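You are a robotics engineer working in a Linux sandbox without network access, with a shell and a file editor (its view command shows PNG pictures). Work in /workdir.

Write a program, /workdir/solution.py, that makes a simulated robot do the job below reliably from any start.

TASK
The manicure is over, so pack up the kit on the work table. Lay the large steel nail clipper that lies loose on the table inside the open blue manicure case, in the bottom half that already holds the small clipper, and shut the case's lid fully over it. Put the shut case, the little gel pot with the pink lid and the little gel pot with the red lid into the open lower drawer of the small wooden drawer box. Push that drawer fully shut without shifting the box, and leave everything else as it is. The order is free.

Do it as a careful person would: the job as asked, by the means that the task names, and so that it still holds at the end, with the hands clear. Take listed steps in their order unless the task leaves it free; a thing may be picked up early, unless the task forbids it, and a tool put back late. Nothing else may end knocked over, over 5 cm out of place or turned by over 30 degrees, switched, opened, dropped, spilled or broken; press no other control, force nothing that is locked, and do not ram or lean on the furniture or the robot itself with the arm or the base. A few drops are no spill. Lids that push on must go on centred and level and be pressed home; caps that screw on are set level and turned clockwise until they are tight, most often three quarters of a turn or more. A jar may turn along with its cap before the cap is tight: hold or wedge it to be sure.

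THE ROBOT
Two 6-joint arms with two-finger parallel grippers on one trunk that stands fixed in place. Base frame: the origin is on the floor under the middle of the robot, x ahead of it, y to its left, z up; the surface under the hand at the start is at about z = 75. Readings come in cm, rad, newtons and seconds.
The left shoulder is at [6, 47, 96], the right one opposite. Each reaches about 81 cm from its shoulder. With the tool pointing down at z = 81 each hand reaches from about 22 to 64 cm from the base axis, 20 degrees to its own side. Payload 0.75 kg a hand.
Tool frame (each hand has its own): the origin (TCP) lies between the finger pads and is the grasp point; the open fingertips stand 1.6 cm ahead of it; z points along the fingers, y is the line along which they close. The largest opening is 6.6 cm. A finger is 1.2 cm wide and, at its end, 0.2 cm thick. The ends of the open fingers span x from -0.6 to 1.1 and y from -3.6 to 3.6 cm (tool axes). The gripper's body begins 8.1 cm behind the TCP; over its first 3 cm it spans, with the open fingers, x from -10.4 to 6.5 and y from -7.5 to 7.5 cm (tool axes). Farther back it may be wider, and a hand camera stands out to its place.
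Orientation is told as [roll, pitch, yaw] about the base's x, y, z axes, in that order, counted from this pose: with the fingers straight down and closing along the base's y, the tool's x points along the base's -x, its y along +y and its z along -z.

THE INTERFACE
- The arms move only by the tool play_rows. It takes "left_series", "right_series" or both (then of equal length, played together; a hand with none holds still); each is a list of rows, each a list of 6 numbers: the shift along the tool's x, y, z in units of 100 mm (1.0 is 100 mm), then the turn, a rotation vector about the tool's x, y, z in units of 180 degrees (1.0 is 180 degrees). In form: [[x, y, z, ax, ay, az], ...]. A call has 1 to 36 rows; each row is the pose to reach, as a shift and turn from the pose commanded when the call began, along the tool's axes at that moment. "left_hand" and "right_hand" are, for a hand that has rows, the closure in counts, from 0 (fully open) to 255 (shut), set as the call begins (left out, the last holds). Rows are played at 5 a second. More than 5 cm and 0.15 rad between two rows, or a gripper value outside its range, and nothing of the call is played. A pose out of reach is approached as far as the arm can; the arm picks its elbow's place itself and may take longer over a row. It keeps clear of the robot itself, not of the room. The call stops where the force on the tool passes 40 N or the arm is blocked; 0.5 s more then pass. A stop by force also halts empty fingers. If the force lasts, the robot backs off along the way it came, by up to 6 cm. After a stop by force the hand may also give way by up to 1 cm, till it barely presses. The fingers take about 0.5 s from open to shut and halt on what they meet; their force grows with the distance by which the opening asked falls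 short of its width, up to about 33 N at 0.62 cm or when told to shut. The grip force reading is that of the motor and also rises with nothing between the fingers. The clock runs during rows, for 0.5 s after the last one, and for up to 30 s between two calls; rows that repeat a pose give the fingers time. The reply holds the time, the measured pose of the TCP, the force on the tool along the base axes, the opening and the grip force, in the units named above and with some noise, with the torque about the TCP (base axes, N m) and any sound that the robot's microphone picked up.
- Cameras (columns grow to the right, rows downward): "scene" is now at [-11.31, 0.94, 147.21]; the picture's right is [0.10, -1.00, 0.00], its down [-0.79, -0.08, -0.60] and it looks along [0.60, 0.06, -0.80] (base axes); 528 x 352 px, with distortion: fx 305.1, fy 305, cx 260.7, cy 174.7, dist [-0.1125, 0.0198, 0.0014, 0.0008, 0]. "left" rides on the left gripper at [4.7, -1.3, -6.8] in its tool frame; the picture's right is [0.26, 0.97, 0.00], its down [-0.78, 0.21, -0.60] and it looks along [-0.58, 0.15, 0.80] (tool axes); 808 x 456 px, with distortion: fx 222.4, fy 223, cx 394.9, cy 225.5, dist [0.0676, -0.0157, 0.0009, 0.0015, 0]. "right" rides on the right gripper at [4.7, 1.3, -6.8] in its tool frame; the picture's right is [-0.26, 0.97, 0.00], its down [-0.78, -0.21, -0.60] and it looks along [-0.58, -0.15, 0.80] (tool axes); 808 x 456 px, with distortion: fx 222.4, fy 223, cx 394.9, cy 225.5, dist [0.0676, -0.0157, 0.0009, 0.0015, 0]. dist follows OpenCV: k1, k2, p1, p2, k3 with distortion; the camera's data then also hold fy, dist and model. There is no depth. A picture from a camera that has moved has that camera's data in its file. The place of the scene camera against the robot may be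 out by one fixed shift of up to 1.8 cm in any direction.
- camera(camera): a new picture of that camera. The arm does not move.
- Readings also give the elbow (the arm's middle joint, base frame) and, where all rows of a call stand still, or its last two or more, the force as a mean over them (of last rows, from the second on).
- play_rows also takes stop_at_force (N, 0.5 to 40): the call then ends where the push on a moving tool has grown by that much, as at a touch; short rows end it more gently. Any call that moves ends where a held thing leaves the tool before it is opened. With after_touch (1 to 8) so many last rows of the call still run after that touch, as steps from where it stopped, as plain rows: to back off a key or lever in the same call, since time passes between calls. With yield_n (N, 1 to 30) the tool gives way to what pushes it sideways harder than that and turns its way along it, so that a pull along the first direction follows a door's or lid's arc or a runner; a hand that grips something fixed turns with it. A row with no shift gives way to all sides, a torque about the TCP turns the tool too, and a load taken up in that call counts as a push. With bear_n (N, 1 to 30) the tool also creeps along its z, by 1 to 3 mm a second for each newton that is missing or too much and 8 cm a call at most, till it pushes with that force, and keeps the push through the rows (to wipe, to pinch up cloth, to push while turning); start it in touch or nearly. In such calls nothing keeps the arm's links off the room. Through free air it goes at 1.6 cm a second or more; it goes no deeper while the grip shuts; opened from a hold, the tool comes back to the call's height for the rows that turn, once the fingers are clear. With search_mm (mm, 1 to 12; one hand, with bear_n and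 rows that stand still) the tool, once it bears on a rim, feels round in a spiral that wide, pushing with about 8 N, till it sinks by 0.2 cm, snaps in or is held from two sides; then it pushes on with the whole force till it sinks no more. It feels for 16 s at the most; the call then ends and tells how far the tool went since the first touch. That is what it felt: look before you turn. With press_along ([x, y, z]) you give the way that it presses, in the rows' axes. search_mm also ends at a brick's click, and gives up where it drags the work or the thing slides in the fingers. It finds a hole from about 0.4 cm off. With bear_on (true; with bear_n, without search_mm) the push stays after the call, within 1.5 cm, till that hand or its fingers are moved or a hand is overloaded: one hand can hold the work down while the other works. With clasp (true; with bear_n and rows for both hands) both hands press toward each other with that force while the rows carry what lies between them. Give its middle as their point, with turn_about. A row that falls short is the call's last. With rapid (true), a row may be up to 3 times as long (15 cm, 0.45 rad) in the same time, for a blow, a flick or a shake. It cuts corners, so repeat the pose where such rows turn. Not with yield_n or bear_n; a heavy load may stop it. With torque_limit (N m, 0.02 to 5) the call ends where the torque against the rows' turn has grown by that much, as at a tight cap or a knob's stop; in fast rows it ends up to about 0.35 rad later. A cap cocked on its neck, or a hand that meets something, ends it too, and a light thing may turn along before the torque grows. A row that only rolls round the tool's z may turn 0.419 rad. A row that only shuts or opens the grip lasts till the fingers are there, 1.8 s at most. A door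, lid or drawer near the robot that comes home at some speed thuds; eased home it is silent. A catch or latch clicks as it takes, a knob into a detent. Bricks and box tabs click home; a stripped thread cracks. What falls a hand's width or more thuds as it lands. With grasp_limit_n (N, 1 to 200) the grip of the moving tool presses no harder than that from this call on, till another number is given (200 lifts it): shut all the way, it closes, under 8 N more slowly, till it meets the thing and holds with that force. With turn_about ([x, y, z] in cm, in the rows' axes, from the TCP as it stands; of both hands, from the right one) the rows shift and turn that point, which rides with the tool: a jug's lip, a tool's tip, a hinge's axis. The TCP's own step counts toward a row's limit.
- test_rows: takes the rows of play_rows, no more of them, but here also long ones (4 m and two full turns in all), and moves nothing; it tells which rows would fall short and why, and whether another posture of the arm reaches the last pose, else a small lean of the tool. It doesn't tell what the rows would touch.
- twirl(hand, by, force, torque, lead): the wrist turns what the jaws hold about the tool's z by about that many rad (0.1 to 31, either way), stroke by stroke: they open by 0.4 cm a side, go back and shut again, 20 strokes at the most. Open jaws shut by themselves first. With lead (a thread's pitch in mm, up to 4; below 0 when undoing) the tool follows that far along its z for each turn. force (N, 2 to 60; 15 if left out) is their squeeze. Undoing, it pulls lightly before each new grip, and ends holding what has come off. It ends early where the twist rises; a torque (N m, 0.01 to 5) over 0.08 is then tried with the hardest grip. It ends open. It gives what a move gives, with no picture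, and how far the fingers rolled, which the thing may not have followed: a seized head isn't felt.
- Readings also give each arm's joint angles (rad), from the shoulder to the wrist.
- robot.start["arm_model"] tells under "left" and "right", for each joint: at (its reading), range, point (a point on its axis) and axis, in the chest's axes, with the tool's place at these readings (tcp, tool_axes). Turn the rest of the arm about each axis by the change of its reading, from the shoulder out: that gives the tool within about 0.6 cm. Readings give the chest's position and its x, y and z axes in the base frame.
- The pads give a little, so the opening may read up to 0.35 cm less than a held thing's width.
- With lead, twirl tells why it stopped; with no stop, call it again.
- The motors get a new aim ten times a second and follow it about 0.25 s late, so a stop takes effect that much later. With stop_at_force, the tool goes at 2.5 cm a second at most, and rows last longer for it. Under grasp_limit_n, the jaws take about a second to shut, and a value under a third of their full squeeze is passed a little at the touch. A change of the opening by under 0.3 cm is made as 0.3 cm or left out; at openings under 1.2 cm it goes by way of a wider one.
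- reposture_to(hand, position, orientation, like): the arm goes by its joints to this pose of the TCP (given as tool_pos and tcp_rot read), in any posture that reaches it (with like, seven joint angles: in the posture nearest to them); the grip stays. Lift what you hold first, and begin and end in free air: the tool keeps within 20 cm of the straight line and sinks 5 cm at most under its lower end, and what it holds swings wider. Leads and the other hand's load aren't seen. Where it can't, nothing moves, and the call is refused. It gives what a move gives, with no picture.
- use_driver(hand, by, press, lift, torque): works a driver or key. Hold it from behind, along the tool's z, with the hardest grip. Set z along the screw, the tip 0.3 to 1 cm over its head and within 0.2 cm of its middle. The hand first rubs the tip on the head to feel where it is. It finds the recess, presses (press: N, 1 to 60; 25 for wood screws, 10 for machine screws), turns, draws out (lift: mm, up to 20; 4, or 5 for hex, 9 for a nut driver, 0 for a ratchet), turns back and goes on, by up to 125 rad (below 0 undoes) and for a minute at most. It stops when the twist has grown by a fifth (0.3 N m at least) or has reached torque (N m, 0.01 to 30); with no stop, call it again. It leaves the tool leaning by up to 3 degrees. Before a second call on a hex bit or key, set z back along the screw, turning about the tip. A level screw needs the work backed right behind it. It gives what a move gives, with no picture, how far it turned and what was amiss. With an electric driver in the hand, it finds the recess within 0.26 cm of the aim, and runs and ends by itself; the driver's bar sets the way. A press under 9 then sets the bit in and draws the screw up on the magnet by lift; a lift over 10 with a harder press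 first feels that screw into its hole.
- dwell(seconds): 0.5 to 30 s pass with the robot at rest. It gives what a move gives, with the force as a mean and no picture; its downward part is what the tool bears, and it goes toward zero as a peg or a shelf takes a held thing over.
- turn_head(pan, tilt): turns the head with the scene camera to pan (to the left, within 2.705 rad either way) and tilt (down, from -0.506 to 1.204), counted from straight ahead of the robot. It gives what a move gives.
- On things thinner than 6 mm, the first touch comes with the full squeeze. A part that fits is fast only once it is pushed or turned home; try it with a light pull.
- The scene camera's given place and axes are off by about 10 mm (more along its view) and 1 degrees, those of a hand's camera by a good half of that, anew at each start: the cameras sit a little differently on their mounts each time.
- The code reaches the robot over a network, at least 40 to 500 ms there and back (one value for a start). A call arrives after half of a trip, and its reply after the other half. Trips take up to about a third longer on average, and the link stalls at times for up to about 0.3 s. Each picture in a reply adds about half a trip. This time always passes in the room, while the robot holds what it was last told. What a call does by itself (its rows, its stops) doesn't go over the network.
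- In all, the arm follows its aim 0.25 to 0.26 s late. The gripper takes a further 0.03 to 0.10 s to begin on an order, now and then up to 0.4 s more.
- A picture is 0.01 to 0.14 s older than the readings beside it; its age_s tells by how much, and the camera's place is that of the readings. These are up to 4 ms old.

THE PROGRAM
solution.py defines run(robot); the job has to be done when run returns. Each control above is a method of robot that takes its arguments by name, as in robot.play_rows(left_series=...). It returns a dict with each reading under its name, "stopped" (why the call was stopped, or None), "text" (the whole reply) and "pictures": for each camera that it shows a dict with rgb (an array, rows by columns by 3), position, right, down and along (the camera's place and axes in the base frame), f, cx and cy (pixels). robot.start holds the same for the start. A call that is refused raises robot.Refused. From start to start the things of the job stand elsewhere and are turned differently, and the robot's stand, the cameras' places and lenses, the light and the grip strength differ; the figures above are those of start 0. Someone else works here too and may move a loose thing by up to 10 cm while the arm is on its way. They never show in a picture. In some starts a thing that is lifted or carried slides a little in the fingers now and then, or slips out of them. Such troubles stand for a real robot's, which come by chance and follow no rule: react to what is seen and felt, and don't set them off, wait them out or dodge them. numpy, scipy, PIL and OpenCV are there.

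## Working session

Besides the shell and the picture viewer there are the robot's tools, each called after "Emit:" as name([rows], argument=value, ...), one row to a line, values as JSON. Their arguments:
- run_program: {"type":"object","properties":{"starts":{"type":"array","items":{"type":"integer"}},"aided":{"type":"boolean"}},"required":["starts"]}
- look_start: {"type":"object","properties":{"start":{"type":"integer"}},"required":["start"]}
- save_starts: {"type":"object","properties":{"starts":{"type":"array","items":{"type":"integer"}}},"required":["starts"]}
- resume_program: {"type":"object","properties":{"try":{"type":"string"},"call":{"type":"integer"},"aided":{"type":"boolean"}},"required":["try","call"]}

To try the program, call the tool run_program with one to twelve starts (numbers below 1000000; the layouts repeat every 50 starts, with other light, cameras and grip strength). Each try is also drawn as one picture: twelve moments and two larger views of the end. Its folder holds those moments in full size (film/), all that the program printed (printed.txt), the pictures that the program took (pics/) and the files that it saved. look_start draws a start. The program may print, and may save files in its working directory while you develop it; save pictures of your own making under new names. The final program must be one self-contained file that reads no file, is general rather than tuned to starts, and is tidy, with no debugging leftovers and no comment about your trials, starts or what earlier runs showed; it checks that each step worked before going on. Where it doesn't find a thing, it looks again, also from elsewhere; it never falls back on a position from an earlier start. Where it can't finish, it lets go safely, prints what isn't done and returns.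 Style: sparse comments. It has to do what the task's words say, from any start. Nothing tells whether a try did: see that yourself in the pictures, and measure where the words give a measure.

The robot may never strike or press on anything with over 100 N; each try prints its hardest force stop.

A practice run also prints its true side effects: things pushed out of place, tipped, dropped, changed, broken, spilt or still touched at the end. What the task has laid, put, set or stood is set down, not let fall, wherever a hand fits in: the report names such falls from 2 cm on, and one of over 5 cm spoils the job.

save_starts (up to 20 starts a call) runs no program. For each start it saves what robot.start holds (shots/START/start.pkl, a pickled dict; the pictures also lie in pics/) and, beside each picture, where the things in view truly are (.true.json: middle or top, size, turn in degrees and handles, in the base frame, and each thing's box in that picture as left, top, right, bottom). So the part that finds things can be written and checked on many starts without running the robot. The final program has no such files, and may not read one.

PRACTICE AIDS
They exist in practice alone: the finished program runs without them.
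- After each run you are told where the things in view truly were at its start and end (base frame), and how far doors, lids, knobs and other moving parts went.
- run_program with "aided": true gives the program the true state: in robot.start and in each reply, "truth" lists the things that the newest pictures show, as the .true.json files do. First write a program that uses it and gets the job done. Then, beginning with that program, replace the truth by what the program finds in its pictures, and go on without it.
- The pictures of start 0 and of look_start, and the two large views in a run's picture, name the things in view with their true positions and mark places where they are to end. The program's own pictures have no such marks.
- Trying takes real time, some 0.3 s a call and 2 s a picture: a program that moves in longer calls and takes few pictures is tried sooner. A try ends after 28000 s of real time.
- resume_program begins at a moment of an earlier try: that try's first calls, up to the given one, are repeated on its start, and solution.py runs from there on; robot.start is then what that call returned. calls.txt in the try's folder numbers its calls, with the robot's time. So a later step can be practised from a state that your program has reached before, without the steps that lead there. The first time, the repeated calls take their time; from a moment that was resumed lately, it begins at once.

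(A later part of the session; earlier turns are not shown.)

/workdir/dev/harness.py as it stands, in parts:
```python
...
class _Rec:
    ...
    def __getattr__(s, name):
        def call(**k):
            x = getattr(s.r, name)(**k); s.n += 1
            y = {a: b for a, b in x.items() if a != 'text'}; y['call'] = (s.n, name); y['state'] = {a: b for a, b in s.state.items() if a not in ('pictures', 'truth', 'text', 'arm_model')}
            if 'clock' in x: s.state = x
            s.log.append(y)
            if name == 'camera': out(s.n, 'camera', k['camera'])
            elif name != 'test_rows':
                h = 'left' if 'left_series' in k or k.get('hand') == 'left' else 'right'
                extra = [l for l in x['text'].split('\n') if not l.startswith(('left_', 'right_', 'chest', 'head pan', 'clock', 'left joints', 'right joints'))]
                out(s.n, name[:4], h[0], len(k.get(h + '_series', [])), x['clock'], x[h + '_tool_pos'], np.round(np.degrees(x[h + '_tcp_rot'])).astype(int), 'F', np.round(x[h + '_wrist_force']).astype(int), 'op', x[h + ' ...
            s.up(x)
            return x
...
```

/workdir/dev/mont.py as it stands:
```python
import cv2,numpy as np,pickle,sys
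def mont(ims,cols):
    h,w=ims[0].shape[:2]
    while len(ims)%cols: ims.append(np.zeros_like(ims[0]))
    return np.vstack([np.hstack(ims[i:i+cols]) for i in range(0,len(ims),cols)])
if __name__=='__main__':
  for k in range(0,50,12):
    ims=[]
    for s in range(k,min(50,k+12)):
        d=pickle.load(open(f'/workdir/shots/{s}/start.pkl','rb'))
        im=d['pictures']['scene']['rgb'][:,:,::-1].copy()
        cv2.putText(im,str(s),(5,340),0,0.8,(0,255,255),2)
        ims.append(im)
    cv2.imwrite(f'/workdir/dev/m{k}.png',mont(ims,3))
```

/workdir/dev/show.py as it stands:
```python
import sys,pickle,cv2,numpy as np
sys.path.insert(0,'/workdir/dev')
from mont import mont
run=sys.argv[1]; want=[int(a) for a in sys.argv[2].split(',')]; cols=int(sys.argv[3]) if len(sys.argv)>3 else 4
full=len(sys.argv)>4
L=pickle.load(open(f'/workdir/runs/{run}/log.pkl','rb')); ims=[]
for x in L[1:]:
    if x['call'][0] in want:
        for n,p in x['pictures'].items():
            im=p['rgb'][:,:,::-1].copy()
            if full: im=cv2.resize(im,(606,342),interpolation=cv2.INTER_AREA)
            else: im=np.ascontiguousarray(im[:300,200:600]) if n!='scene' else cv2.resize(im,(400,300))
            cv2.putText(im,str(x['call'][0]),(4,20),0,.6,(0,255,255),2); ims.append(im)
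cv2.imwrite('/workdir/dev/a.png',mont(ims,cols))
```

Emit:
run_program(starts=[2,3,44,13], aided=true)

```text
start 2: the program ran to its end; ended at 292 s after 180 calls; force stops 0; side effects: none; picture: runs/014_start2/film.png
truly, at the start (base frame, cm): large nail clipper middle [25.1, -23.0, 75.1], turned 47.0 degrees; manicure case middle [46.5, -15.4, 75.7], turned -175.0 degrees; blue manicure case lid middle [46.8, -19.5, 79.1], turned to 92.3 degrees (shut 0.0, open 180.0); inside of the drawer box lower drawer top [44.8, 20.0, 76.6], turned -90.0 degrees; pink gel pot middle [37.0, 42.0, 76.0], turned -90.0 degrees; red gel pot middle [27.0, 40.0, 76.0], turned -90.0 degrees; drawer box lower drawer middle [44.5, 20.0, 77.8], slid to 14.0 (shut 0.0, open 14.5); drawer box upper drawer middle [58.5, 20.0, 84.4], slid to 0.0 (shut 0.0, open 14.5); blue set ear pick elastic middle [47.0, -19.4, 79.9], slid to -0.0 (shut 0.0, open 0.6); blue set tweezers elastic middle [47.0, -19.3, 78.8], slid to -0.0 (shut 0.0, open 0.6); blue case clasp button middle [46.2, -12.2, 76.2], slid to -0.0 (shut 0.0, open 0.2); blue set file elastic middle [46.9, -19.1, 77.5], slid to -0.0 (shut 0.0, open 0.6); blue set large clipper elastic middle [47.8, -13.9, 75.6], slid to -0.0 (shut 0.0, open 0.6); blue set small nail clipper lever middle [47.6, -16.6, 75.8], turned to -0.0 degrees (shut 0.0, open 174.0); blue set spare elastic middle [47.9, -15.3, 75.5], slid to -0.0 (shut 0.0, open 0.6); small drawer box middle [61.0, 20.0, 82.1], turned -90.0 degrees
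truly, at the end (base frame, cm): drawer box lower drawer middle [58.9, 20.0, 77.8], slid to 0.0 (shut 0.0, open 14.5); night light switch middle [33.6, -65.0, 81.4], turned to -10.0 degrees (shut -10.0, open 10.0); gel brush middle [47.3, -40.1, 75.4], turned -86.0 degrees; practice nail on a white stand middle [40.0, -58.0, 76.6], turned -90.0 degrees; gold ring middle [46.0, 45.7, 75.2], turned -90.0 degrees; silver ring middle [47.1, 43.1, 75.2], turned -90.0 degrees; night light middle [33.2, -65.0, 77.3], turned -90.0 degrees; lid middle [54.5, 42.5, 79.8], turned -70.0 degrees; dial middle [56.0, -40.0, 79.8], turned to 0.0 degrees (shut 0.0, open 355.0); practice nail on a black stand middle [40.0, -63.0, 76.6], turned -90.0 degrees; body butter jar middle [54.5, 42.5, 77.5], turned -70.0 degrees; kitchen timer middle [56.0, -40.0, 76.7], turned -90.0 degrees; trinket dish middle [51.0, -56.5, 76.2], turned -90.0 degrees; lid middle [51.0, -70.0, 96.0], turned -90.0 degrees; brush pot middle [59.5, -48.5, 79.9], turned -90.0 degrees; practice nail on a green stand middle [40.0, -68.0, 76.6], turned -90.0 degrees
truly, parts that move: blue manicure case lid turns from 0 (shut) to 180 (open) degrees: 92.3 at the start, -0 to 94.8 on the way, 1 at the end; drawer box lower drawer slides from 0 (shut) to 145 (open) mm: 140 at the start, 0 to 140 on the way, 0 at the end; drawer box upper drawer slides from 0 (shut) to 145 (open) mm: 0 at the start, 0 to 0 on the way, 0 at the end; blue set ear pick elastic slides from 0 (shut) to 6 (open) mm: -0 at the start, -0 to -0 on the way, -0 at the end; blue set tweezers elastic slides from 0 (shut) to 6 (open) mm: -0 at the start, -0 to -0 on the way, -0 at the end; blue case clasp button slides from 0 (shut) to 2 (open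) mm: -0 at the start, -0 to -0 on the way, -0 at the end; blue set file elastic slides from 0 (shut) to 6 (open) mm: -0 at the start, -0 to -0 on the way, -0 at the end; blue set large clipper elastic slides from 0 (shut) to 6 (open) mm: -0 at the start, -0 to 2.1 on the way, 2 at the end

start 3: the program ran to its end; ended at 257 s after 172 calls; force stops 0; side effects: none; picture: runs/014_start3/film.png
truly, at the start (base frame, cm): large nail clipper middle [33.3, -29.8, 75.1], turned 129.0 degrees; manicure case middle [45.6, -18.0, 75.7], turned 50.0 degrees; blue manicure case lid middle [42.4, -15.3, 79.1], turned to 92.3 degrees (shut 0.0, open 180.0); inside of the drawer box lower drawer top [49.8, 10.0, 76.6], turned -90.0 degrees; pink gel pot middle [42.0, 32.0, 76.0], turned -90.0 degrees; red gel pot middle [32.0, 30.0, 76.0], turned -90.0 degrees; drawer box lower drawer middle [49.5, 10.0, 77.8], slid to 14.0 (shut 0.0, open 14.5); red gel pot lid middle [32.0, 30.0, 76.9], turned -90.0 degrees; pink gel pot lid middle [42.0, 32.0, 76.9], turned -90.0 degrees; blue set spare elastic middle [44.6, -19.1, 75.5], slid to -0.0 (shut 0.0, open 0.6); blue set large clipper elastic middle [45.7, -20.0, 75.6], slid to -0.0 (shut 0.0, open 0.6); blue case clasp button middle [48.0, -20.1, 76.2], slid to -0.0 (shut 0.0, open 0.2); blue set large nail clipper lever middle [32.9, -29.3, 75.4], turned to -0.0 degrees (shut 0.0, open 174.0); blue set large nail clipper jaw middle [33.0, -29.4, 75.3], turned to -0.0 degrees (shut 0.0, open 2.0); drawer box upper drawer middle [63.5, 10.0, 84.4], slid to 0.0 (shut 0.0, open 14.5); silver ring middle [52.1, 33.1, 75.2], turned -90.0 degrees
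truly, at the end (base frame, cm): drawer box lower drawer middle [63.5, 10.0, 77.8], slid to 0.0 (shut 0.0, open 14.5); gold ring middle [51.0, 35.7, 75.2], turned -90.0 degrees; gel brush middle [52.3, -50.1, 75.4], turned -86.0 degrees; silver ring middle [52.1, 33.1, 75.2], turned -90.0 degrees; lid middle [59.5, 32.5, 79.8], turned -70.0 degrees; soak bowl middle [57.5, 46.5, 78.4], turned -90.0 degrees; dial middle [61.0, -50.0, 79.8], turned to 0.0 degrees (shut 0.0, open 355.0); practice nail on a white stand middle [45.0, -68.0, 76.6], turned -90.0 degrees; night light switch middle [38.5, -75.0, 81.4], turned to -10.0 degrees (shut -10.0, open 10.0); body butter jar middle [59.5, 32.5, 77.5], turned -70.0 degrees; blue gel pot lid middle [61.5, -39.9, 76.9], turned -76.0 degrees; kitchen timer middle [61.0, -50.0, 76.7], turned -90.0 degrees; blue gel pot middle [61.5, -39.9, 76.0], turned -76.0 degrees; night light middle [38.2, -75.0, 77.3], turned -90.0 degrees; practice nail on a black stand middle [45.0, -73.0, 76.6], turned -90.0 degrees; trinket dish middle [56.0, -66.5, 76.2], turned -90.0 degrees
truly, parts that move: blue manicure case lid turns from 0 (shut) to 180 (open) degrees: 92.3 at the start, -0 to 92.5 on the way, 1 at the end; drawer box lower drawer slides from 0 (shut) to 145 (open) mm: 140 at the start, -0 to 140 on the way, 0 at the end; blue set spare elastic slides from 0 (shut) to 6 (open) mm: -0 at the start, -0 to -0 on the way, -0 at the end; blue set large clipper elastic slides from 0 (shut) to 6 (open) mm: -0 at the start, -0 to 2.1 on the way, 2 at the end; blue case clasp button slides from 0 (shut) to 2 (open) mm: -0 at the start, -0 to -0 on the way, -0 at the end; blue set large nail clipper lever turns from 0 (shut) to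 174 (open) degrees: -0 at the start, -0 to -0 on the way, -0 at the end; blue set large nail clipper jaw turns from 0 (shut) to 2 (open) degrees: -0 at the start, -0 to -0 on the way, -0 at the end; drawer box upper drawer slides from 0 (shut) to 145 (open) mm: 0 at the start, 0 to 0 on the way, 0 at the end

start 44: the program ran to its end; ended at 326 s after 195 calls; force stops 0; side effects: none; picture: runs/014_start44/film.png
truly, at the start (base frame, cm): manicure case middle [40.2, -12.7, 75.7], turned 15.0 degrees; blue manicure case lid middle [39.1, -8.7, 79.1], turned to 92.3 degrees (shut 0.0, open 180.0); inside of the drawer box lower drawer top [59.8, 20.0, 76.6], turned -90.0 degrees; pink gel pot middle [52.0, 42.0, 76.0], turned -90.0 degrees; red gel pot middle [42.0, 40.0, 76.0], turned -90.0 degrees; drawer box lower drawer middle [59.5, 20.0, 77.8], slid to 14.0 (shut 0.0, open 14.5); red gel pot lid middle [42.0, 40.0, 76.9], turned -90.0 degrees; pink gel pot lid middle [52.0, 42.0, 76.9], turned -90.0 degrees; blue set small nail clipper lever middle [38.9, -11.7, 75.8], turned to -0.0 degrees (shut 0.0, open 174.0); blue set small clipper elastic middle [38.5, -11.8, 75.7], slid to 0.24 (shut 0.0, open 0.6); blue set small nail clipper jaw middle [38.8, -11.7, 75.7], turned to -0.0 degrees (shut 0.0, open 2.0); small nail clipper middle [38.3, -11.9, 75.5], turned 15.0 degrees; blue set spare elastic middle [38.8, -13.1, 75.5], slid to -0.0 (shut 0.0, open 0.6); blue set large clipper elastic middle [39.2, -14.4, 75.6], slid to -0.0 (shut 0.0, open 0.6); blue case clasp button middle [41.0, -15.8, 76.2], slid to -0.0 (shut 0.0, open 0.2); silver ring middle [62.1, 43.1, 75.2], turned -90.0 degrees
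truly, at the end (base frame, cm): drawer box lower drawer middle [73.6, 20.0, 77.8], slid to 0.0 (shut 0.0, open 14.5); night light middle [48.2, -65.0, 77.3], turned -90.0 degrees; practice nail on a white stand middle [55.0, -58.0, 76.6], turned -90.0 degrees; gel brush middle [62.3, -40.0, 75.4], turned -86.0 degrees; practice nail on a black stand middle [55.0, -63.0, 76.6], turned -90.0 degrees; gold ring middle [61.0, 45.7, 75.2], turned -90.0 degrees; silver ring middle [62.1, 43.1, 75.2], turned -90.0 degrees; practice nail on a green stand middle [55.0, -68.0, 76.6], turned -90.0 degrees
truly, parts that move: blue manicure case lid turns from 0 (shut) to 180 (open) degrees: 92.3 at the start, -0 to 95.4 on the way, 1 at the end; drawer box lower drawer slides from 0 (shut) to 145 (open) mm: 140 at the start, -0 to 140 on the way, 0 at the end; blue set small nail clipper lever turns from 0 (shut) to 174 (open) degrees: -0 at the start, -0 to -0 on the way, -0 at the end; blue set small clipper elastic slides from 0 (shut) to 6 (open) mm: 2.4 at the start, 2.4 to 2.4 on the way, 2.4 at the end; blue set small nail clipper jaw turns from 0 (shut) to 2 (open) degrees: -0 at the start, -0 to -0 on the way, -0 at the end; blue set spare elastic slides from 0 (shut) to 6 (open) mm: -0 at the start, -0 to -0 on the way, -0 at the end; blue set large clipper elastic slides from 0 (shut) to 6 (open) mm: -0 at the start, -0 to 2.1 on the way, 2 at the end; blue case clasp button slides from 0 (shut) to 2 (open) mm: -0 at the start, -0 to -0 on the way, -0 at the end
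Trying again: the load does not get down into the drawer.

start 13: the program ran to its end; ended at 304 s after 140 calls; force stops 2, the hardest at 42 N; side effects: blue small clipper tipped; blue small clipper was pushed out of place; blue case was dropped, not set down; manicure case was let fall 8 cm into its place; picture: runs/014_start13/film.png
truly, at the start (base frame, cm): large nail clipper middle [44.1, -25.9, 75.1], turned -23.0 degrees; manicure case middle [35.4, -26.0, 75.7], turned -101.0 degrees; blue manicure case lid middle [39.5, -26.8, 79.1], turned to 92.3 degrees (shut 0.0, open 180.0); inside of the drawer box lower drawer top [39.8, 10.0, 76.6], turned -90.0 degrees; pink gel pot middle [32.0, 32.0, 76.0], turned -90.0 degrees; red gel pot middle [22.0, 30.0, 76.0], turned -90.0 degrees; drawer box lower drawer middle [39.5, 10.0, 77.8], slid to 14.0 (shut 0.0, open 14.5); blue set ear pick elastic middle [39.4, -26.6, 79.9], slid to -0.0 (shut 0.0, open 0.6); blue set tweezers elastic middle [39.3, -26.6, 78.8], slid to -0.0 (shut 0.0, open 0.6); blue set file elastic middle [39.2, -26.5, 77.5], slid to -0.0 (shut 0.0, open 0.6); blue set small clipper elastic middle [37.0, -24.8, 75.7], slid to 0.24 (shut 0.0, open 0.6); blue set small nail clipper lever middle [36.9, -25.3, 75.8], turned to -0.0 degrees (shut 0.0, open 174.0); blue set small nail clipper jaw middle [36.9, -25.2, 75.7], turned to -0.0 degrees (shut 0.0, open 2.0); blue set large clipper elastic middle [34.3, -24.3, 75.6], slid to -0.0 (shut 0.0, open 0.6); small nail clipper middle [37.0, -24.7, 75.5], turned -101.0 degrees; blue set spare elastic middle [35.7, -24.6, 75.5], slid to -0.0 (shut 0.0, open 0.6)
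truly, at the end (base frame, cm): manicure case middle [36.9, -4.5, 78.4], turned -4.0 degrees; blue manicure case lid middle [36.8, -6.2, 77.9], turned to 10.2 degrees (shut 0.0, open 180.0); inside of the drawer box lower drawer top [39.0, 9.3, 76.6], turned -94.0 degrees; pink gel pot middle [32.0, 32.0, 76.0], turned -90.0 degrees; drawer box lower drawer middle [38.7, 9.3, 77.8], slid to 13.35 (shut 0.0, open 14.5); pink gel pot lid middle [32.0, 32.0, 76.9], turned -90.0 degrees; red gel pot lid middle [22.0, 30.0, 76.9], turned -90.0 degrees; gel brush middle [42.3, -50.1, 75.4], turned -86.0 degrees; lid middle [49.5, 32.5, 79.8], turned -70.0 degrees; soak bowl middle [47.5, 46.5, 78.4], turned -90.0 degrees; dial middle [51.0, -50.0, 79.8], turned to 0.0 degrees (shut 0.0, open 355.0); body butter jar middle [49.5, 32.5, 77.5], turned -70.0 degrees; blue gel pot lid middle [51.5, -39.9, 76.9], turned -76.0 degrees; kitchen timer middle [51.0, -50.0, 76.7], turned -90.0 degrees; blue gel pot middle [51.5, -39.9, 76.0], turned -76.0 degrees; practice nail on a white stand middle [35.0, -68.0, 76.6], turned -90.0 degrees
truly, parts that move: blue manicure case lid turns from 0 (shut) to 180 (open) degrees: 92.3 at the start, -0 to 95.6 on the way, 10.2 at the end; drawer box lower drawer slides from 0 (shut) to 145 (open) mm: 140 at the start, 133.3 to 140 on the way, 133.5 at the end; blue set ear pick elastic slides from 0 (shut) to 6 (open) mm: -0 at the start, -0 to -0 on the way, -0 at the end; blue set tweezers elastic slides from 0 (shut) to 6 (open) mm: -0 at the start, -0 to -0 on the way, -0 at the end; blue set file elastic slides from 0 (shut) to 6 (open) mm: -0 at the start, -0 to -0 on the way, -0 at the end; blue set small clipper elastic slides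 from 0 (shut) to 6 (open) mm: 2.4 at the start, 2.4 to 2.4 on the way, 2.4 at the end; blue set small nail clipper lever turns from 0 (shut) to 174 (open) degrees: -0 at the start, -0 to -0 on the way, -0 at the end; blue set small nail clipper jaw turns from 0 (shut) to 2 (open) degrees: -0 at the start, -0 to -0 on the way, -0 at the end
Trying again: the right arm was stopped: stopped in row 5 (right hand): the held thing left the tool; the commanded pose is now the measured one.
Trying again: the right arm was stopped: stopped in row 4 (right hand): the force on the tool passed its limit at 42 N (the readings are from after the stop); the commanded pose is now the measured one.
Trying again: the right arm was stopped: stopped in row 25 (right hand): the held thing left the tool; the commanded pose is now the measured one.
Not done: putting the case into the drawer, putting the pots into the drawer, shutting the drawer (the right arm was stopped: stopped in row 11 (right hand): the force on the tool passed its limit at 40 N (the readings are from after the stop); the commanded pose is now the measured one).
```

```bash
cd /workdir/dev; python3 rep.py 014; cd ../runs; awk '/>> hand_over/{p=1} p' 014_start13/out.txt | grep -v "icure case lid" | cut -c1-190 | head -90
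```

```text
014_start13 clip@28 [38:stopped in row 5 (right hand): the held thing left the tool; the comma] !!the right arm was stopped: stopped in row 5 (right hand): the held thing left the tool; the commanded pose is now the measured one letgo@38 clip@61 lid@85 press@88 hand@96 take@96 [106:stops so far: 1, the hardest at 42 N stopped in row 4 (right hand): th] !!the right arm was stopped: stopped in row 4 (right hand): the force on the tool passed its limit at 42 N (the readings are from after the stop); the commanded pose is now the measured one !!the right arm was stopped: stopped in row 4 (right hand): the force on the tool passed its limit at 42 N (the readings are from after the stop); the commanded pose is now the measured one letgo@106 [107:stops so far: 1, the hardest at 42 N] [108:stops so far: 1, the hardest at 42 N] [109:stops so far: 1, the hardest at 42 N] [110:stops so far: 1, the hardest at 42 N] [111:stops so far: 1, the hardest at 42 N] [112:stops so far: 1, the hardest at 42 N] [113:stops so far: 1, the hardest at 42 N] [114:stops so far: 1, the hardest at 42 N] [115:stops so far: 1, the hardest at 42 N] [116:stops so far: 1, the hardest at 42 N] [117:stops so far: 1, the hardest at 42 N] [118:stops so far: 1, the hardest at 42 N] [119:stops so far: 1, the hardest at 42 N] [120:stops so far: 1, the hardest at 42 N] [122:stops so far: 1, the hardest at 42 N] [124:stops so far: 1, the hardest at 42 N] [126:stops so far: 1, the hardest at 42 N] [127:stops so far: 1, the hardest at 42 N] hand@128 take@128 [129:stops so far: 1, the hardest at 42 N] [131:stops so far: 1, the hardest at 42 N] [132:stops so far: 1, the hardest at 42 N] [133:stops so far: 1, the hardest at 42 N] [135:stops so far: 1, the hardest at 42 N] [136:stops so far: 1, the hardest at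 42 N] [137:stops so far: 1, the hardest at 42 N] [138:stops so far: 1, the hardest at 42 N stopped in row 25 (right hand): t] !!the right arm was stopped: stopped in row 25 (right hand): the held thing left the tool; the commanded pose is now the measured one letgo@138 [139:stops so far: 2, the hardest at 42 N stopped in row 11 (right hand): t] !!the right arm was stopped: stopped in row 11 (right hand): the force on the tool passed its limit at 40 N (the readings are from after the stop); the commanded pose is now the measured one letgo@139 [140:stops so far: 2, the hardest at 42 N]
    low: clipper@16:None clipper@20:None clipper@22:None clipper@45:None clipper@49:None clipper@53:None clipper@57:None case@121:None
    printed: om after the stop); the commanded pose is now the measured one. | Trying again: the right arm was stopped: stopped in row 25 (right hand): the held thing left the tool; the commanded pose is now the measured one. | Not done: putting the case into the drawer, putting the pots into the drawer, shutting the drawer (the right arm was stopped: stopped in row 11 (right hand): the force on the tool passed its limit at 40 N (the readings are from after the stop); the commanded pose is now the measured one).
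    end: out 13.35 box shift -1.4 -0.7 manicure [ -9.3 -13.8] z78.4 t112 pink [-14.2  22.7] z76.0 t0 red [-24.2  20.7] z76.0 t0 lid 10.2 clip-case [75.7 81.   7. ]
014_start2 clip@16 lid@38 press@41 hand@48 take@48 take@72 stow@78 pot@92 pot@111 pot@133 front 2.09/0.72 front 0.23/0.69 front 0.23/0.62 front 0.01/0.71 letgo@179
    low: drawer@105:0.43
    end: out -0.0 box shift 0.4 0.0 manicure [-6.1 -4.8] z77.1 t0 pink [-10.    3.5] z77.6 t0 red [-4.6  5.1] z77.6 t0 lid 1.0 clip-case [  75.7 -176.     7. ]
014_start3 clip@16 lid@44 press@47 hand@55 take@55 take@78 stow@85 pot@99 pot@121 pot@143 front 2.63/0.77 front -0.00/0.71 letgo@171
    low: drawer@111:0.40 drawer@133:0.49
    end: out -0.0 box shift 0.0 0.0 manicure [-7. -5.] z77.1 t0 pink [-7.1  4.7] z77.6 t0 red [-11.    3.3] z77.6 t0 lid 1.0 clip-case [75.8 50.   8. ]
014_start44 clip@18 lid@45 press@48 hand@56 take@56 take@79 stow@85 pot@97 pot@119 !!the load does not get down into the drawer !!the load does not get down into the drawer letgo@134 pot@144 pot@171 front 2.51/0.74 front 0.01/0.73 letgo@194
    low: drawer@7:0.24 clipper@16:None drawer@131:0.43 drawer@150:0.48
    printed: Trying again: the load does not get down into the drawer.
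    end: out -0.0 box shift 0.1 0.0 manicure [-6.9 -4.3] z77.1 t0 pink [-10.6   3.7] z77.6 t0 red [-6.4  3.6] z77.6 t0 lid 1.0 clip-case [75.7 13.   7. ]
>> hand_over . Case([ 34.68 -26.06] yaw -98.9 lid 0 fl 75.0 s 0.90) ((1.13, ([-1.9   0.05 -0.7 ], R[ 0. 20.  0.]), 3.14), (0.97, ([-1.9   0.05 -0.7 ], R[  0. -20.   0.]), 0.00), (0.72, ([-1.
>> take_case . R[-3.6   0.86 -0.31] ([-1.9   0.05 -0.7 ], R[  0.   0. 180.])
97 play r 5 201.5 [35.04, -23.82, 82.64] [ 2 -3 81] F [3 2 6] op 6.58
98 camera right
  = fit_shut_case (Case([ 34.84 -26.16] yaw -99.3 lid 0 fl 75.0 s 0.87), [-0.   -0.   -0.04])
99 play r 4 203.7 [35.24, -23.81, 79.79] [ 2 -3 81] F [0 1 6] op 6.58
100 camera right
  = fit_shut_case (Case([ 34.87 -26.14] yaw -99.4 lid 0 fl 75.0 s 0.86), [ 0. -0.  0.])
101 play r 6 206.3 [35.27, -23.96, 77.19] [ 3 -3 81] F [0 0 6] op 6.58
102 play r 4 208.1 [35.29, -23.97, 77.14] [ 3 -3 81] F [-4 -1  6] op 5.92
      T e nail clipper [33.6, -26.6, 75.7] 80.0 7
103 play r 13 211.6 [35.25, -23.89, 92.74] [ 3 -3 81] F [  0   0 -11] op 5.92
      T e nail clipper [33.8, -26.7, 91.2] 79.0 3
      T manicure case [35.1, -26.1, 91.1] -101.0 1
104 play r 25 217.5 [38.4, -1.51, 82.58] [ -4  -3 158] F [-1 -4 36] op 5.92
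      T e nail clipper [40.8, -3.8, 81.0] 156.0 6
      T manicure case [40.5, -2.4, 81.0] -24.0 4
      T x lower drawer [39.9, 10.0, 77.6] 13.54
105 camera right
  = fit_shut_case (Case([40.74 -1.45] yaw -0.0 lid 0 fl 80.5 s 0.82), [-0.01 -0.02 -0.14])
  = refresh_grip R[-3.82  0.56 -0.35] ([-1.78 -0.01 -0.94], R[   0.4    1.2 -180. ])
106 play r 6 219.6 [38.58, -1.5, 81.88] [ -4  -2 157] F [ 0  1 -4] op 5.74 stops so far: 1, the hardest at 42 N stopped in row 4 (right hand): the force on the tool passed its limit at 42 N 
      T e nail clipper [40.9, -3.9, 81.0] 156.0 10
      T manicure case [40.7, -2.3, 81.2] -24.0 8
      T x lower drawer [40.0, 10.0, 77.8] 13.44
!! touch_down Stopped('the right arm was stopped: stopped in row 4 (right hand): the force on the tool passed its limit at 42 N (the readings are from after the stop); the commanded pose is 
!! hand_over Stopped('the right arm was stopped: stopped in row 4 (right hand): the force on the tool passed its limit at 42 N (the readings are from after the stop); the commanded pose is n
>> let_go .
107 play r 10 222.5 [38.4, -1.41, 92.73] [ -4  -2 157] F [-2 -4 -9] op 5.74 stops so far: 1, the hardest at 42 N
      T e nail clipper [40.8, -3.8, 91.8] 155.0 10
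      T manicure case [40.6, -2.2, 92.0] -25.0 8
108 play r 25 228.3 [34.77, -24.13, 78.64] [ 4 -3 81] F [4 2 6] op 5.74 stops so far: 1, the hardest at 42 N
      T e nail clipper [33.0, -26.9, 78.0] 80.0 9
      T manicure case [34.5, -26.3, 78.0] -100.0 5
109 play r 3 229.9 [35.01, -23.78, 77.8] [ 3 -3 81] F [-7 -6  5] op 5.74 stops so far: 1, the hardest at 42 N
      T e nail clipper [33.3, -26.5, 77.1] 81.0 10
      T manicure case [34.8, -25.9, 77.2] -99.0 6
110 play r 1 231.0 [35.09, -23.71, 77.58] [ 3 -3 81] F [ 0 -1  4] op 5.74 stops so far: 1, the hardest at 42 N
      T e nail clipper [33.4, -26.5, 76.9] 81.0 10
      T manicure case [34.8, -25.8, 77.0] -99.0 6
111 play r 1 232.0 [35.11, -23.78, 77.09] [ 3 -3 81] F [3 2 5] op 5.74 stops so far: 1, the hardest at 42 N
      T e nail clipper [33.3, -26.5, 76.4] 81.0 10
      T manicure case [34.8, -25.9, 76.5] -99.0 6
112 play r 1 233.0 [35.04, -23.8, 76.92] [ 3 -3 81] F [-11  -9   7] op 5.74 stops so far: 1, the hardest at 42 N
      T e nail clipper [33.3, -26.6, 76.3] 81.0 10
      T manicure case [34.8, -25.9, 76.3] -99.0 6
113 play r 1 234.1 [35.07, -23.79, 76.89] [ 3 -3 81] F [ 0  2 21] op 5.74 stops so far: 1, the hardest at 42 N
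      T e nail clipper [33.3, -26.5, 76.2] 81.0 10
      T manicure case [34.8, -25.9, 76.3] -100.0 6
114 play r 2 235.3 [35.08, -23.79, 76.88] [ 3 -3 81] F [-3 -2 28] op 5.74 stops so far: 1, the hardest at 42 N
  = touch_down R[-3.82  0.56 -0.35] -0.26
115 play r 4 237.2 [34.9, -23.71, 76.9] [ 3 -3 80] F [-9 -3 29] op 6.4 stops so far: 1, the hardest at 42 N
      T e nail clipper [33.1, -26.5, 75.7] 81.0 7
      T manicure case [34.7, -25.8, 75.5] -99.0 0
116 play r 3 238.6 [35.06, -23.39, 78.96] [ 3 -4 80] F [ -3  -1 -11] op 6.6 stops so far: 1, the hardest at 42 N
117 play r 6 240.7 [35.02, -23.54, 85.45] [ 3 -4 81] F [ -2  -1 -10] op 6.6 stops so far: 1, the hardest at 42 N
118 play r 3 242.1 [35.09, -23.48, 86.61] [ 3 -5 81] F [ -2   0 -10] op 6.6 stops so far: 1, the hardest at 42 N
119 play r 17 246.3 [30.64, -42.1, 99.07] [5 0 0] F [  1   2 -11] op 6.6 stops so far: 1, the hardest at 42 N
120 play l 17 250.6 [37.84, -1.2, 86.79] [ -1 -15 -23] F [-13  22   0] op 6.6 stops so far: 1, the hardest at 42 N
121 camera left
  = fit_shut_case (Case([42.51 -6.07] yaw -48.3 lid 0 fl 75.0 s 0.01), [-0. -0.  0.])
  = sight_case L[0.21 1.59 0.24] None
122 play l 17 255.6 [28.41, 37.99, 98.3] [-1 -1 -1] F [14 -8  2] op 6.6 stops so far: 1, the hardest at 42 N
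123 camera scene
  = fit_shut_case (Case([ 37.53 -27.35] yaw 80.9 lid 0 fl 75.0 s 0.88), [-0.01 -0.01  0.49])
  = fit_shut_case (Case([74.64 45.6 ] yaw 92.0 lid 0 fl 75.0 s 0.25), [-0.    0.   -0.13])
124 play l 22 261.6 [30.98, -18.61, 86.9] [ -2 -43 -53] F [-8 29  2] op 6.6 stops so far: 1, the hardest at 42 N
125 camera left
  = fit_shut_case (Case([ 35.13 -27.34] yaw -101.6 lid 0 fl 75.0 s 0.83), [-0.01 -0.03  0.03])
  = sight_case L[1.49 0.66 0.27] Case([ 35.13 -27.34] yaw -101.6 lid 0 fl 75.0 s 0.83)
126 play l 22 267.7 [28.42, 38.05, 98.19] [-1  0 -1] F [13 -6  1] op 6.6 stops so far: 1, the hardest at 42 N
127 play r 16 271.8 [35.28, -27.18, 87.45] [ 2 -3 78] F [-11  -7   2] op 6.6 stops so far: 1, the hardest at 42 N
128 camera right
  = fit_shut_case (Case([ 34.51 -25.82] yaw -98.7 lid 0 fl 75.0 s 0.90), [-0.   -0.    0.12])
  = sight_case R[-3.98  0.47 -0.23] Case([ 34.51 -25.82] yaw -98.7 lid 0 fl 75.0 s 0.90)
>> hand_over . Case([ 34.51 -25.82] yaw -98.7 lid 0 fl 75.0 s 0.90) ((1.13, ([-1.9   0.05 -0.7 ], R[ 0. 20.  0.]), 3.14), (0.97, ([-1.9   0.05 -0.7 ], R[  0. -20.   0.]), 0.00), (0.72, ([-1.
>> take_case . R[-3.98  0.47 -0.23] ([-1.9   0.05 -0.7 ], R[  0.   0. 180.])
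129 play r 6 275.2 [34.79, -23.42, 82.61] [ 3 -3 81] F [3 2 5] op 6.6 stops so far: 1, the hardest at 42 N
130 camera right
  = fit_shut_case (Case([ 34.62 -25.94] yaw -99.0 lid 0 fl 75.0 s 0.87), [-0.   -0.   -0.14])
131 play r 4 277.4 [34.62, -23.19, 80.0] [ 3 -3 82] F [3 3 6] op 6.6 stops so far: 1, the hardest at 42 N
132 play r 1 278.5 [34.91, -23.54, 79.86] [ 3 -3 81] F [-9 -6  5] op 6.6 stops so far: 1, the hardest at 42 N
133 play r 1 279.6 [35.16, -23.43, 80.14] [ 3 -3 81] F [-3  0 -9] op 6.6 stops so far: 1, the hardest at 42 N
134 camera right
  = fit_shut_case (Case([ 34.63 -25.96] yaw -99.2 lid 0 fl 75.0 s 0.86), [ 0.   -0.    0.01])
135 play r 6 282.2 [35.05, -23.53, 77.29] [ 3 -3 81] F [3 4 7] op 6.6 stops so far: 1, the hardest at 42 N
136 play r 4 284.0 [35.03, -23.62, 77.18] [ 3 -3 81] F [-4 -2  5] op 5.92 stops so far: 1, the hardest at 42 N
      T manicure case [34.7, -25.9, 75.5] -99.0 0
137 play r 13 287.5 [35.23, -23.8, 92.92] [ 3 -3 80] F [ -2  -1 -10] op 5.92 stops so far: 1, the hardest at 42 N
      T manicure case [35.1, -26.2, 91.3] -102.0 1
```

```bash
cd /workdir/runs; tail -42 014_start2/out.txt | grep -v "gel pot\|icure case" | cut -c1-160
```

```text
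162 play l 1 270.2 [50.04, 18.64, 79.95] [  1 -37  -8] F [-22  10   7] op 0.0
      T x lower drawer [58.6, 20.0, 77.8] -0.0
163 play l 1 271.0 [50.07, 18.63, 79.96] [  1 -38  -8] F [-21   9   6] op 0.0
164 play l 1 271.8 [50.12, 18.59, 79.88] [  1 -37  -8] F [-22   9   6] op 0.0
      T x lower drawer [58.7, 20.0, 77.8] -0.0
  = push 0.47
165 play l 5 273.3 [48.24, 19.29, 80.47] [  2 -38  -8] F [ 12 -10 -10] op 0.0
166 play l 8 275.5 [46.24, 19.45, 90.54] [  1 -38  -7] F [ 6 -4 -8] op 0.0
167 camera left
  = fit_front Drawer([51.28 19.12] yaw -7.0 out 0.23 s 0.62)
168 play l 11 278.6 [48.21, 19.35, 80.4] [  1 -38  -7] F [-11   9   5] op 0.0
169 play l 3 279.8 [49.88, 19.26, 80.33] [  2 -38  -7] F [-12   9   5] op 0.0
170 play l 1 280.5 [50.09, 19.25, 80.23] [  2 -38  -7] F [-13  10   5] op 0.0
171 play l 1 281.3 [50.11, 19.19, 80.11] [  2 -38  -7] F [-16  10   6] op 0.0
172 play l 1 282.1 [50.12, 19.06, 79.96] [  2 -37  -7] F [-19  12   6] op 0.0
173 play l 1 282.8 [50.14, 18.98, 79.89] [  2 -37  -7] F [-20  12   6] op 0.0
174 play l 1 283.6 [50.27, 18.83, 79.87] [  2 -37  -8] F [-21  11   6] op 0.0
      T x lower drawer [58.8, 20.0, 77.8] -0.0
175 play l 1 284.4 [50.3, 18.81, 79.87] [  2 -37  -8] F [-20  10   6] op 0.0
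176 play l 1 285.1 [50.35, 18.75, 79.83] [  2 -37  -8] F [-21  11   5] op 0.0
      T x lower drawer [58.9, 20.0, 77.8] -0.0
  = push 0.26
177 play l 5 286.7 [48.48, 19.13, 80.3] [  2 -38  -8] F [ 12  -9 -11] op 0.0
178 play l 8 288.8 [46.11, 19.57, 90.23] [  2 -38  -7] F [ 3 -1 -9] op 0.0
179 camera left
  = fit_front Drawer([51.56 18.85] yaw -6.3 out 0.01 s 0.71)
>> let_go .
180 play l 14 292.4 [28.5, 38.03, 98.64] [ 1 -2  0] F [13 -7  1] op 6.58
```

```bash
cd /workdir/runs; sed -i "s/'left joints', 'right joints'))/'left joints', 'right joints', 'stops so far'))/" ../dev/harness.py; awk '/^35 /{p=1} /^62 /{p=0} p' 014_start13/out.txt | cut -c1-130 | grep -v "camera"; echo; awk '/^137 /{p=1} p' 014_start13/out.txt | cut -c1-150; echo; grep -n "fit_front\|lower drawer\|= push" 014_start2/out.txt | tail -14
```

```text
35 play r 2 73.2 [44.59, -25.74, 77.03] [ -3 -12 157] F [-4 -2  8] op 3.0
36 play r 2 74.4 [44.6, -25.73, 77.02] [ -3 -12 157] F [-4 -3 13] op 2.97
  = touch_down R[-2.8   0.92 -0.35] -0.04
37 play r 4 76.3 [44.67, -25.54, 77.03] [ -3 -11 157] F [-4 -2 12] op 1.14
      T e nail clipper [44.2, -25.5, 75.1] -22.0 0
38 play r 9 78.6 [44.51, -25.62, 82.82] [ -2 -12 157] F [ 1  0 -1] op 0.0 stopped in row 5 (right hand): the held thing left the t
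      T e nail clipper [44.1, -25.7, 75.1] -24.0 0
!! lay_clipper Stopped('the right arm was stopped: stopped in row 5 (right hand): the held thing left the tool; the commanded pose
>> let_go .
39 play r 4 80.4 [44.52, -25.65, 82.83] [ -2 -12 158] F [-6 -2 -1] op 1.0
40 play r 3 82.0 [44.74, -25.55, 84.44] [ -2 -12 158] F [  0   0 -10] op 1.0
41 play r 6 84.0 [44.59, -25.54, 90.94] [ -3 -12 157] F [-2 -2 -9] op 1.0
42 play r 17 88.3 [35.3, -25.41, 88.43] [ 1 -3 80] F [13  8 -3] op 6.57
  = sight_case R[-2.86  0.98 -0.44] Case([ 35.05 -25.99] yaw -99.8 lid 94 fl 75.0 s 0.83)
  = clipper_in_case None
44 play r 13 92.6 [42.28, -26.98, 88.87] [  3 -17  28] F [3 2 6] op 6.57
  = sight_clipper R[-2.86  0.98 -0.44] None
46 play r 10 96.0 [30.43, -41.93, 99.11] [ 4 -1  0] F [12  3  2] op 6.57
48 play r 9 99.2 [35.64, -24.72, 88.26] [ 3 -1 36] F [-10  -8   2] op 6.57
  = sight_clipper R[-2.86  0.98 -0.44] None
50 play r 6 101.9 [38.07, -21.88, 99.06] [ 3  0 38] F [-13  -9  -5] op 6.57
52 play r 11 105.7 [42.41, -44.2, 88.08] [ 3 -1  5] F [4 2 7] op 6.57
  = sight_clipper R[-2.86  0.98 -0.44] None
54 play r 8 108.7 [32.62, -37.83, 99.05] [ 3 -1 19] F [  0  -1 -10] op 6.57
56 play r 8 111.9 [40.52, -28.44, 88.05] [ 3 -1 28] F [-12  -7   2] op 6.57
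  = sight_clipper R[-2.86  0.98 -0.44] None
58 play r 7 114.7 [48.35, -33.93, 99.04] [ 3 -1 17] F [-17  -5  -5] op 6.57
60 play r 17 119.8 [43.11, -25.12, 87.98] [ -1  -2 116] F [4 2 6] op 6.57
  = sight_clipper R[-2.86  0.98 -0.44] Clipper([ 43.91 -25.79] yaw -22 s 0.84)
>> lay_clipper . Case([ 35.05 -25.99] yaw -99.8 lid 94 fl 75.0 s 0.83) Clipper([ 43.91 -25.79] yaw -22 s 0.84)

137 play r 13 287.5 [35.23, -23.8, 92.92] [ 3 -3 80] F [ -2  -1 -10] op 5.92 stops so far: 1, the hardest at 42 N
      T manicure case [35.1, -26.2, 91.3] -102.0 1
      T icure case lid [35.1, -26.2, 92.5] 1.0
138 play r 25 294.2 [37.81, -1.97, 78.75] [ -2  -3 163] F [8 9 2] op 3.09 stops so far: 1, the hardest at 42 N stopped in row 25 (right hand): the hel
      T manicure case [41.1, -1.9, 79.8] -1.0 90
      T icure case lid [41.1, -3.1, 79.8] -0.0
      T x lower drawer [40.0, 9.8, 77.8] 13.33
!! hand_over Stopped('the right arm was stopped: stopped in row 25 (right hand): the held thing left the tool; the commanded pose is now the measured 
>> let_go .
139 play r 12 297.2 [36.88, -1.75, 86.67] [  2  -5 166] F [ 6 10 -1] op 2.59 stops so far: 2, the hardest at 42 N stopped in row 11 (right hand): the 
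      T manicure case [40.6, -2.5, 87.6] -14.0 90
      T icure case lid [40.4, -3.7, 87.6] -0.0
      T x lower drawer [39.9, 9.7, 84.2] 13.33
!! let_go Stopped('the right arm was stopped: stopped in row 11 (right hand): the force on the tool passed its limit at 40 N (the readings are from af
>> let_go .
140 play r 31 304.3 [29.14, -42.19, 99.36] [ 4  0 -3] F [12  3  1] op 6.57 stops so far: 2, the hardest at 42 N
      T manicure case [36.9, -4.5, 78.4] -4.0 112
      T icure case lid [36.8, -6.2, 77.9] 10.2
      T x lower drawer [38.7, 9.3, 77.8] 13.35

354:      T x lower drawer [58.0, 20.0, 77.8] 0.46
360:      T x lower drawer [58.2, 20.0, 77.8] 0.27
366:      T x lower drawer [58.5, 20.0, 77.8] 0.02
367:  = push 0.71
372:      T x lower drawer [58.5, 20.0, 77.8] 0.0
375:  = fit_front Drawer([51.1  19.18] yaw -7.2 out 0.23 s 0.69)
387:      T x lower drawer [58.6, 20.0, 77.8] -0.0
394:      T x lower drawer [58.7, 20.0, 77.8] -0.0
395:  = push 0.47
399:  = fit_front Drawer([51.28 19.12] yaw -7.0 out 0.23 s 0.62)
411:      T x lower drawer [58.8, 20.0, 77.8] -0.0
418:      T x lower drawer [58.9, 20.0, 77.8] -0.0
419:  = push 0.26
423:  = fit_front Drawer([51.56 18.85] yaw -6.3 out 0.01 s 0.71)
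```

```bash
cd /workdir/dev; python3 show.py 014_start13 16,20,22,26,45,49,53,57,61 3 full
```

```text
(no output)
```

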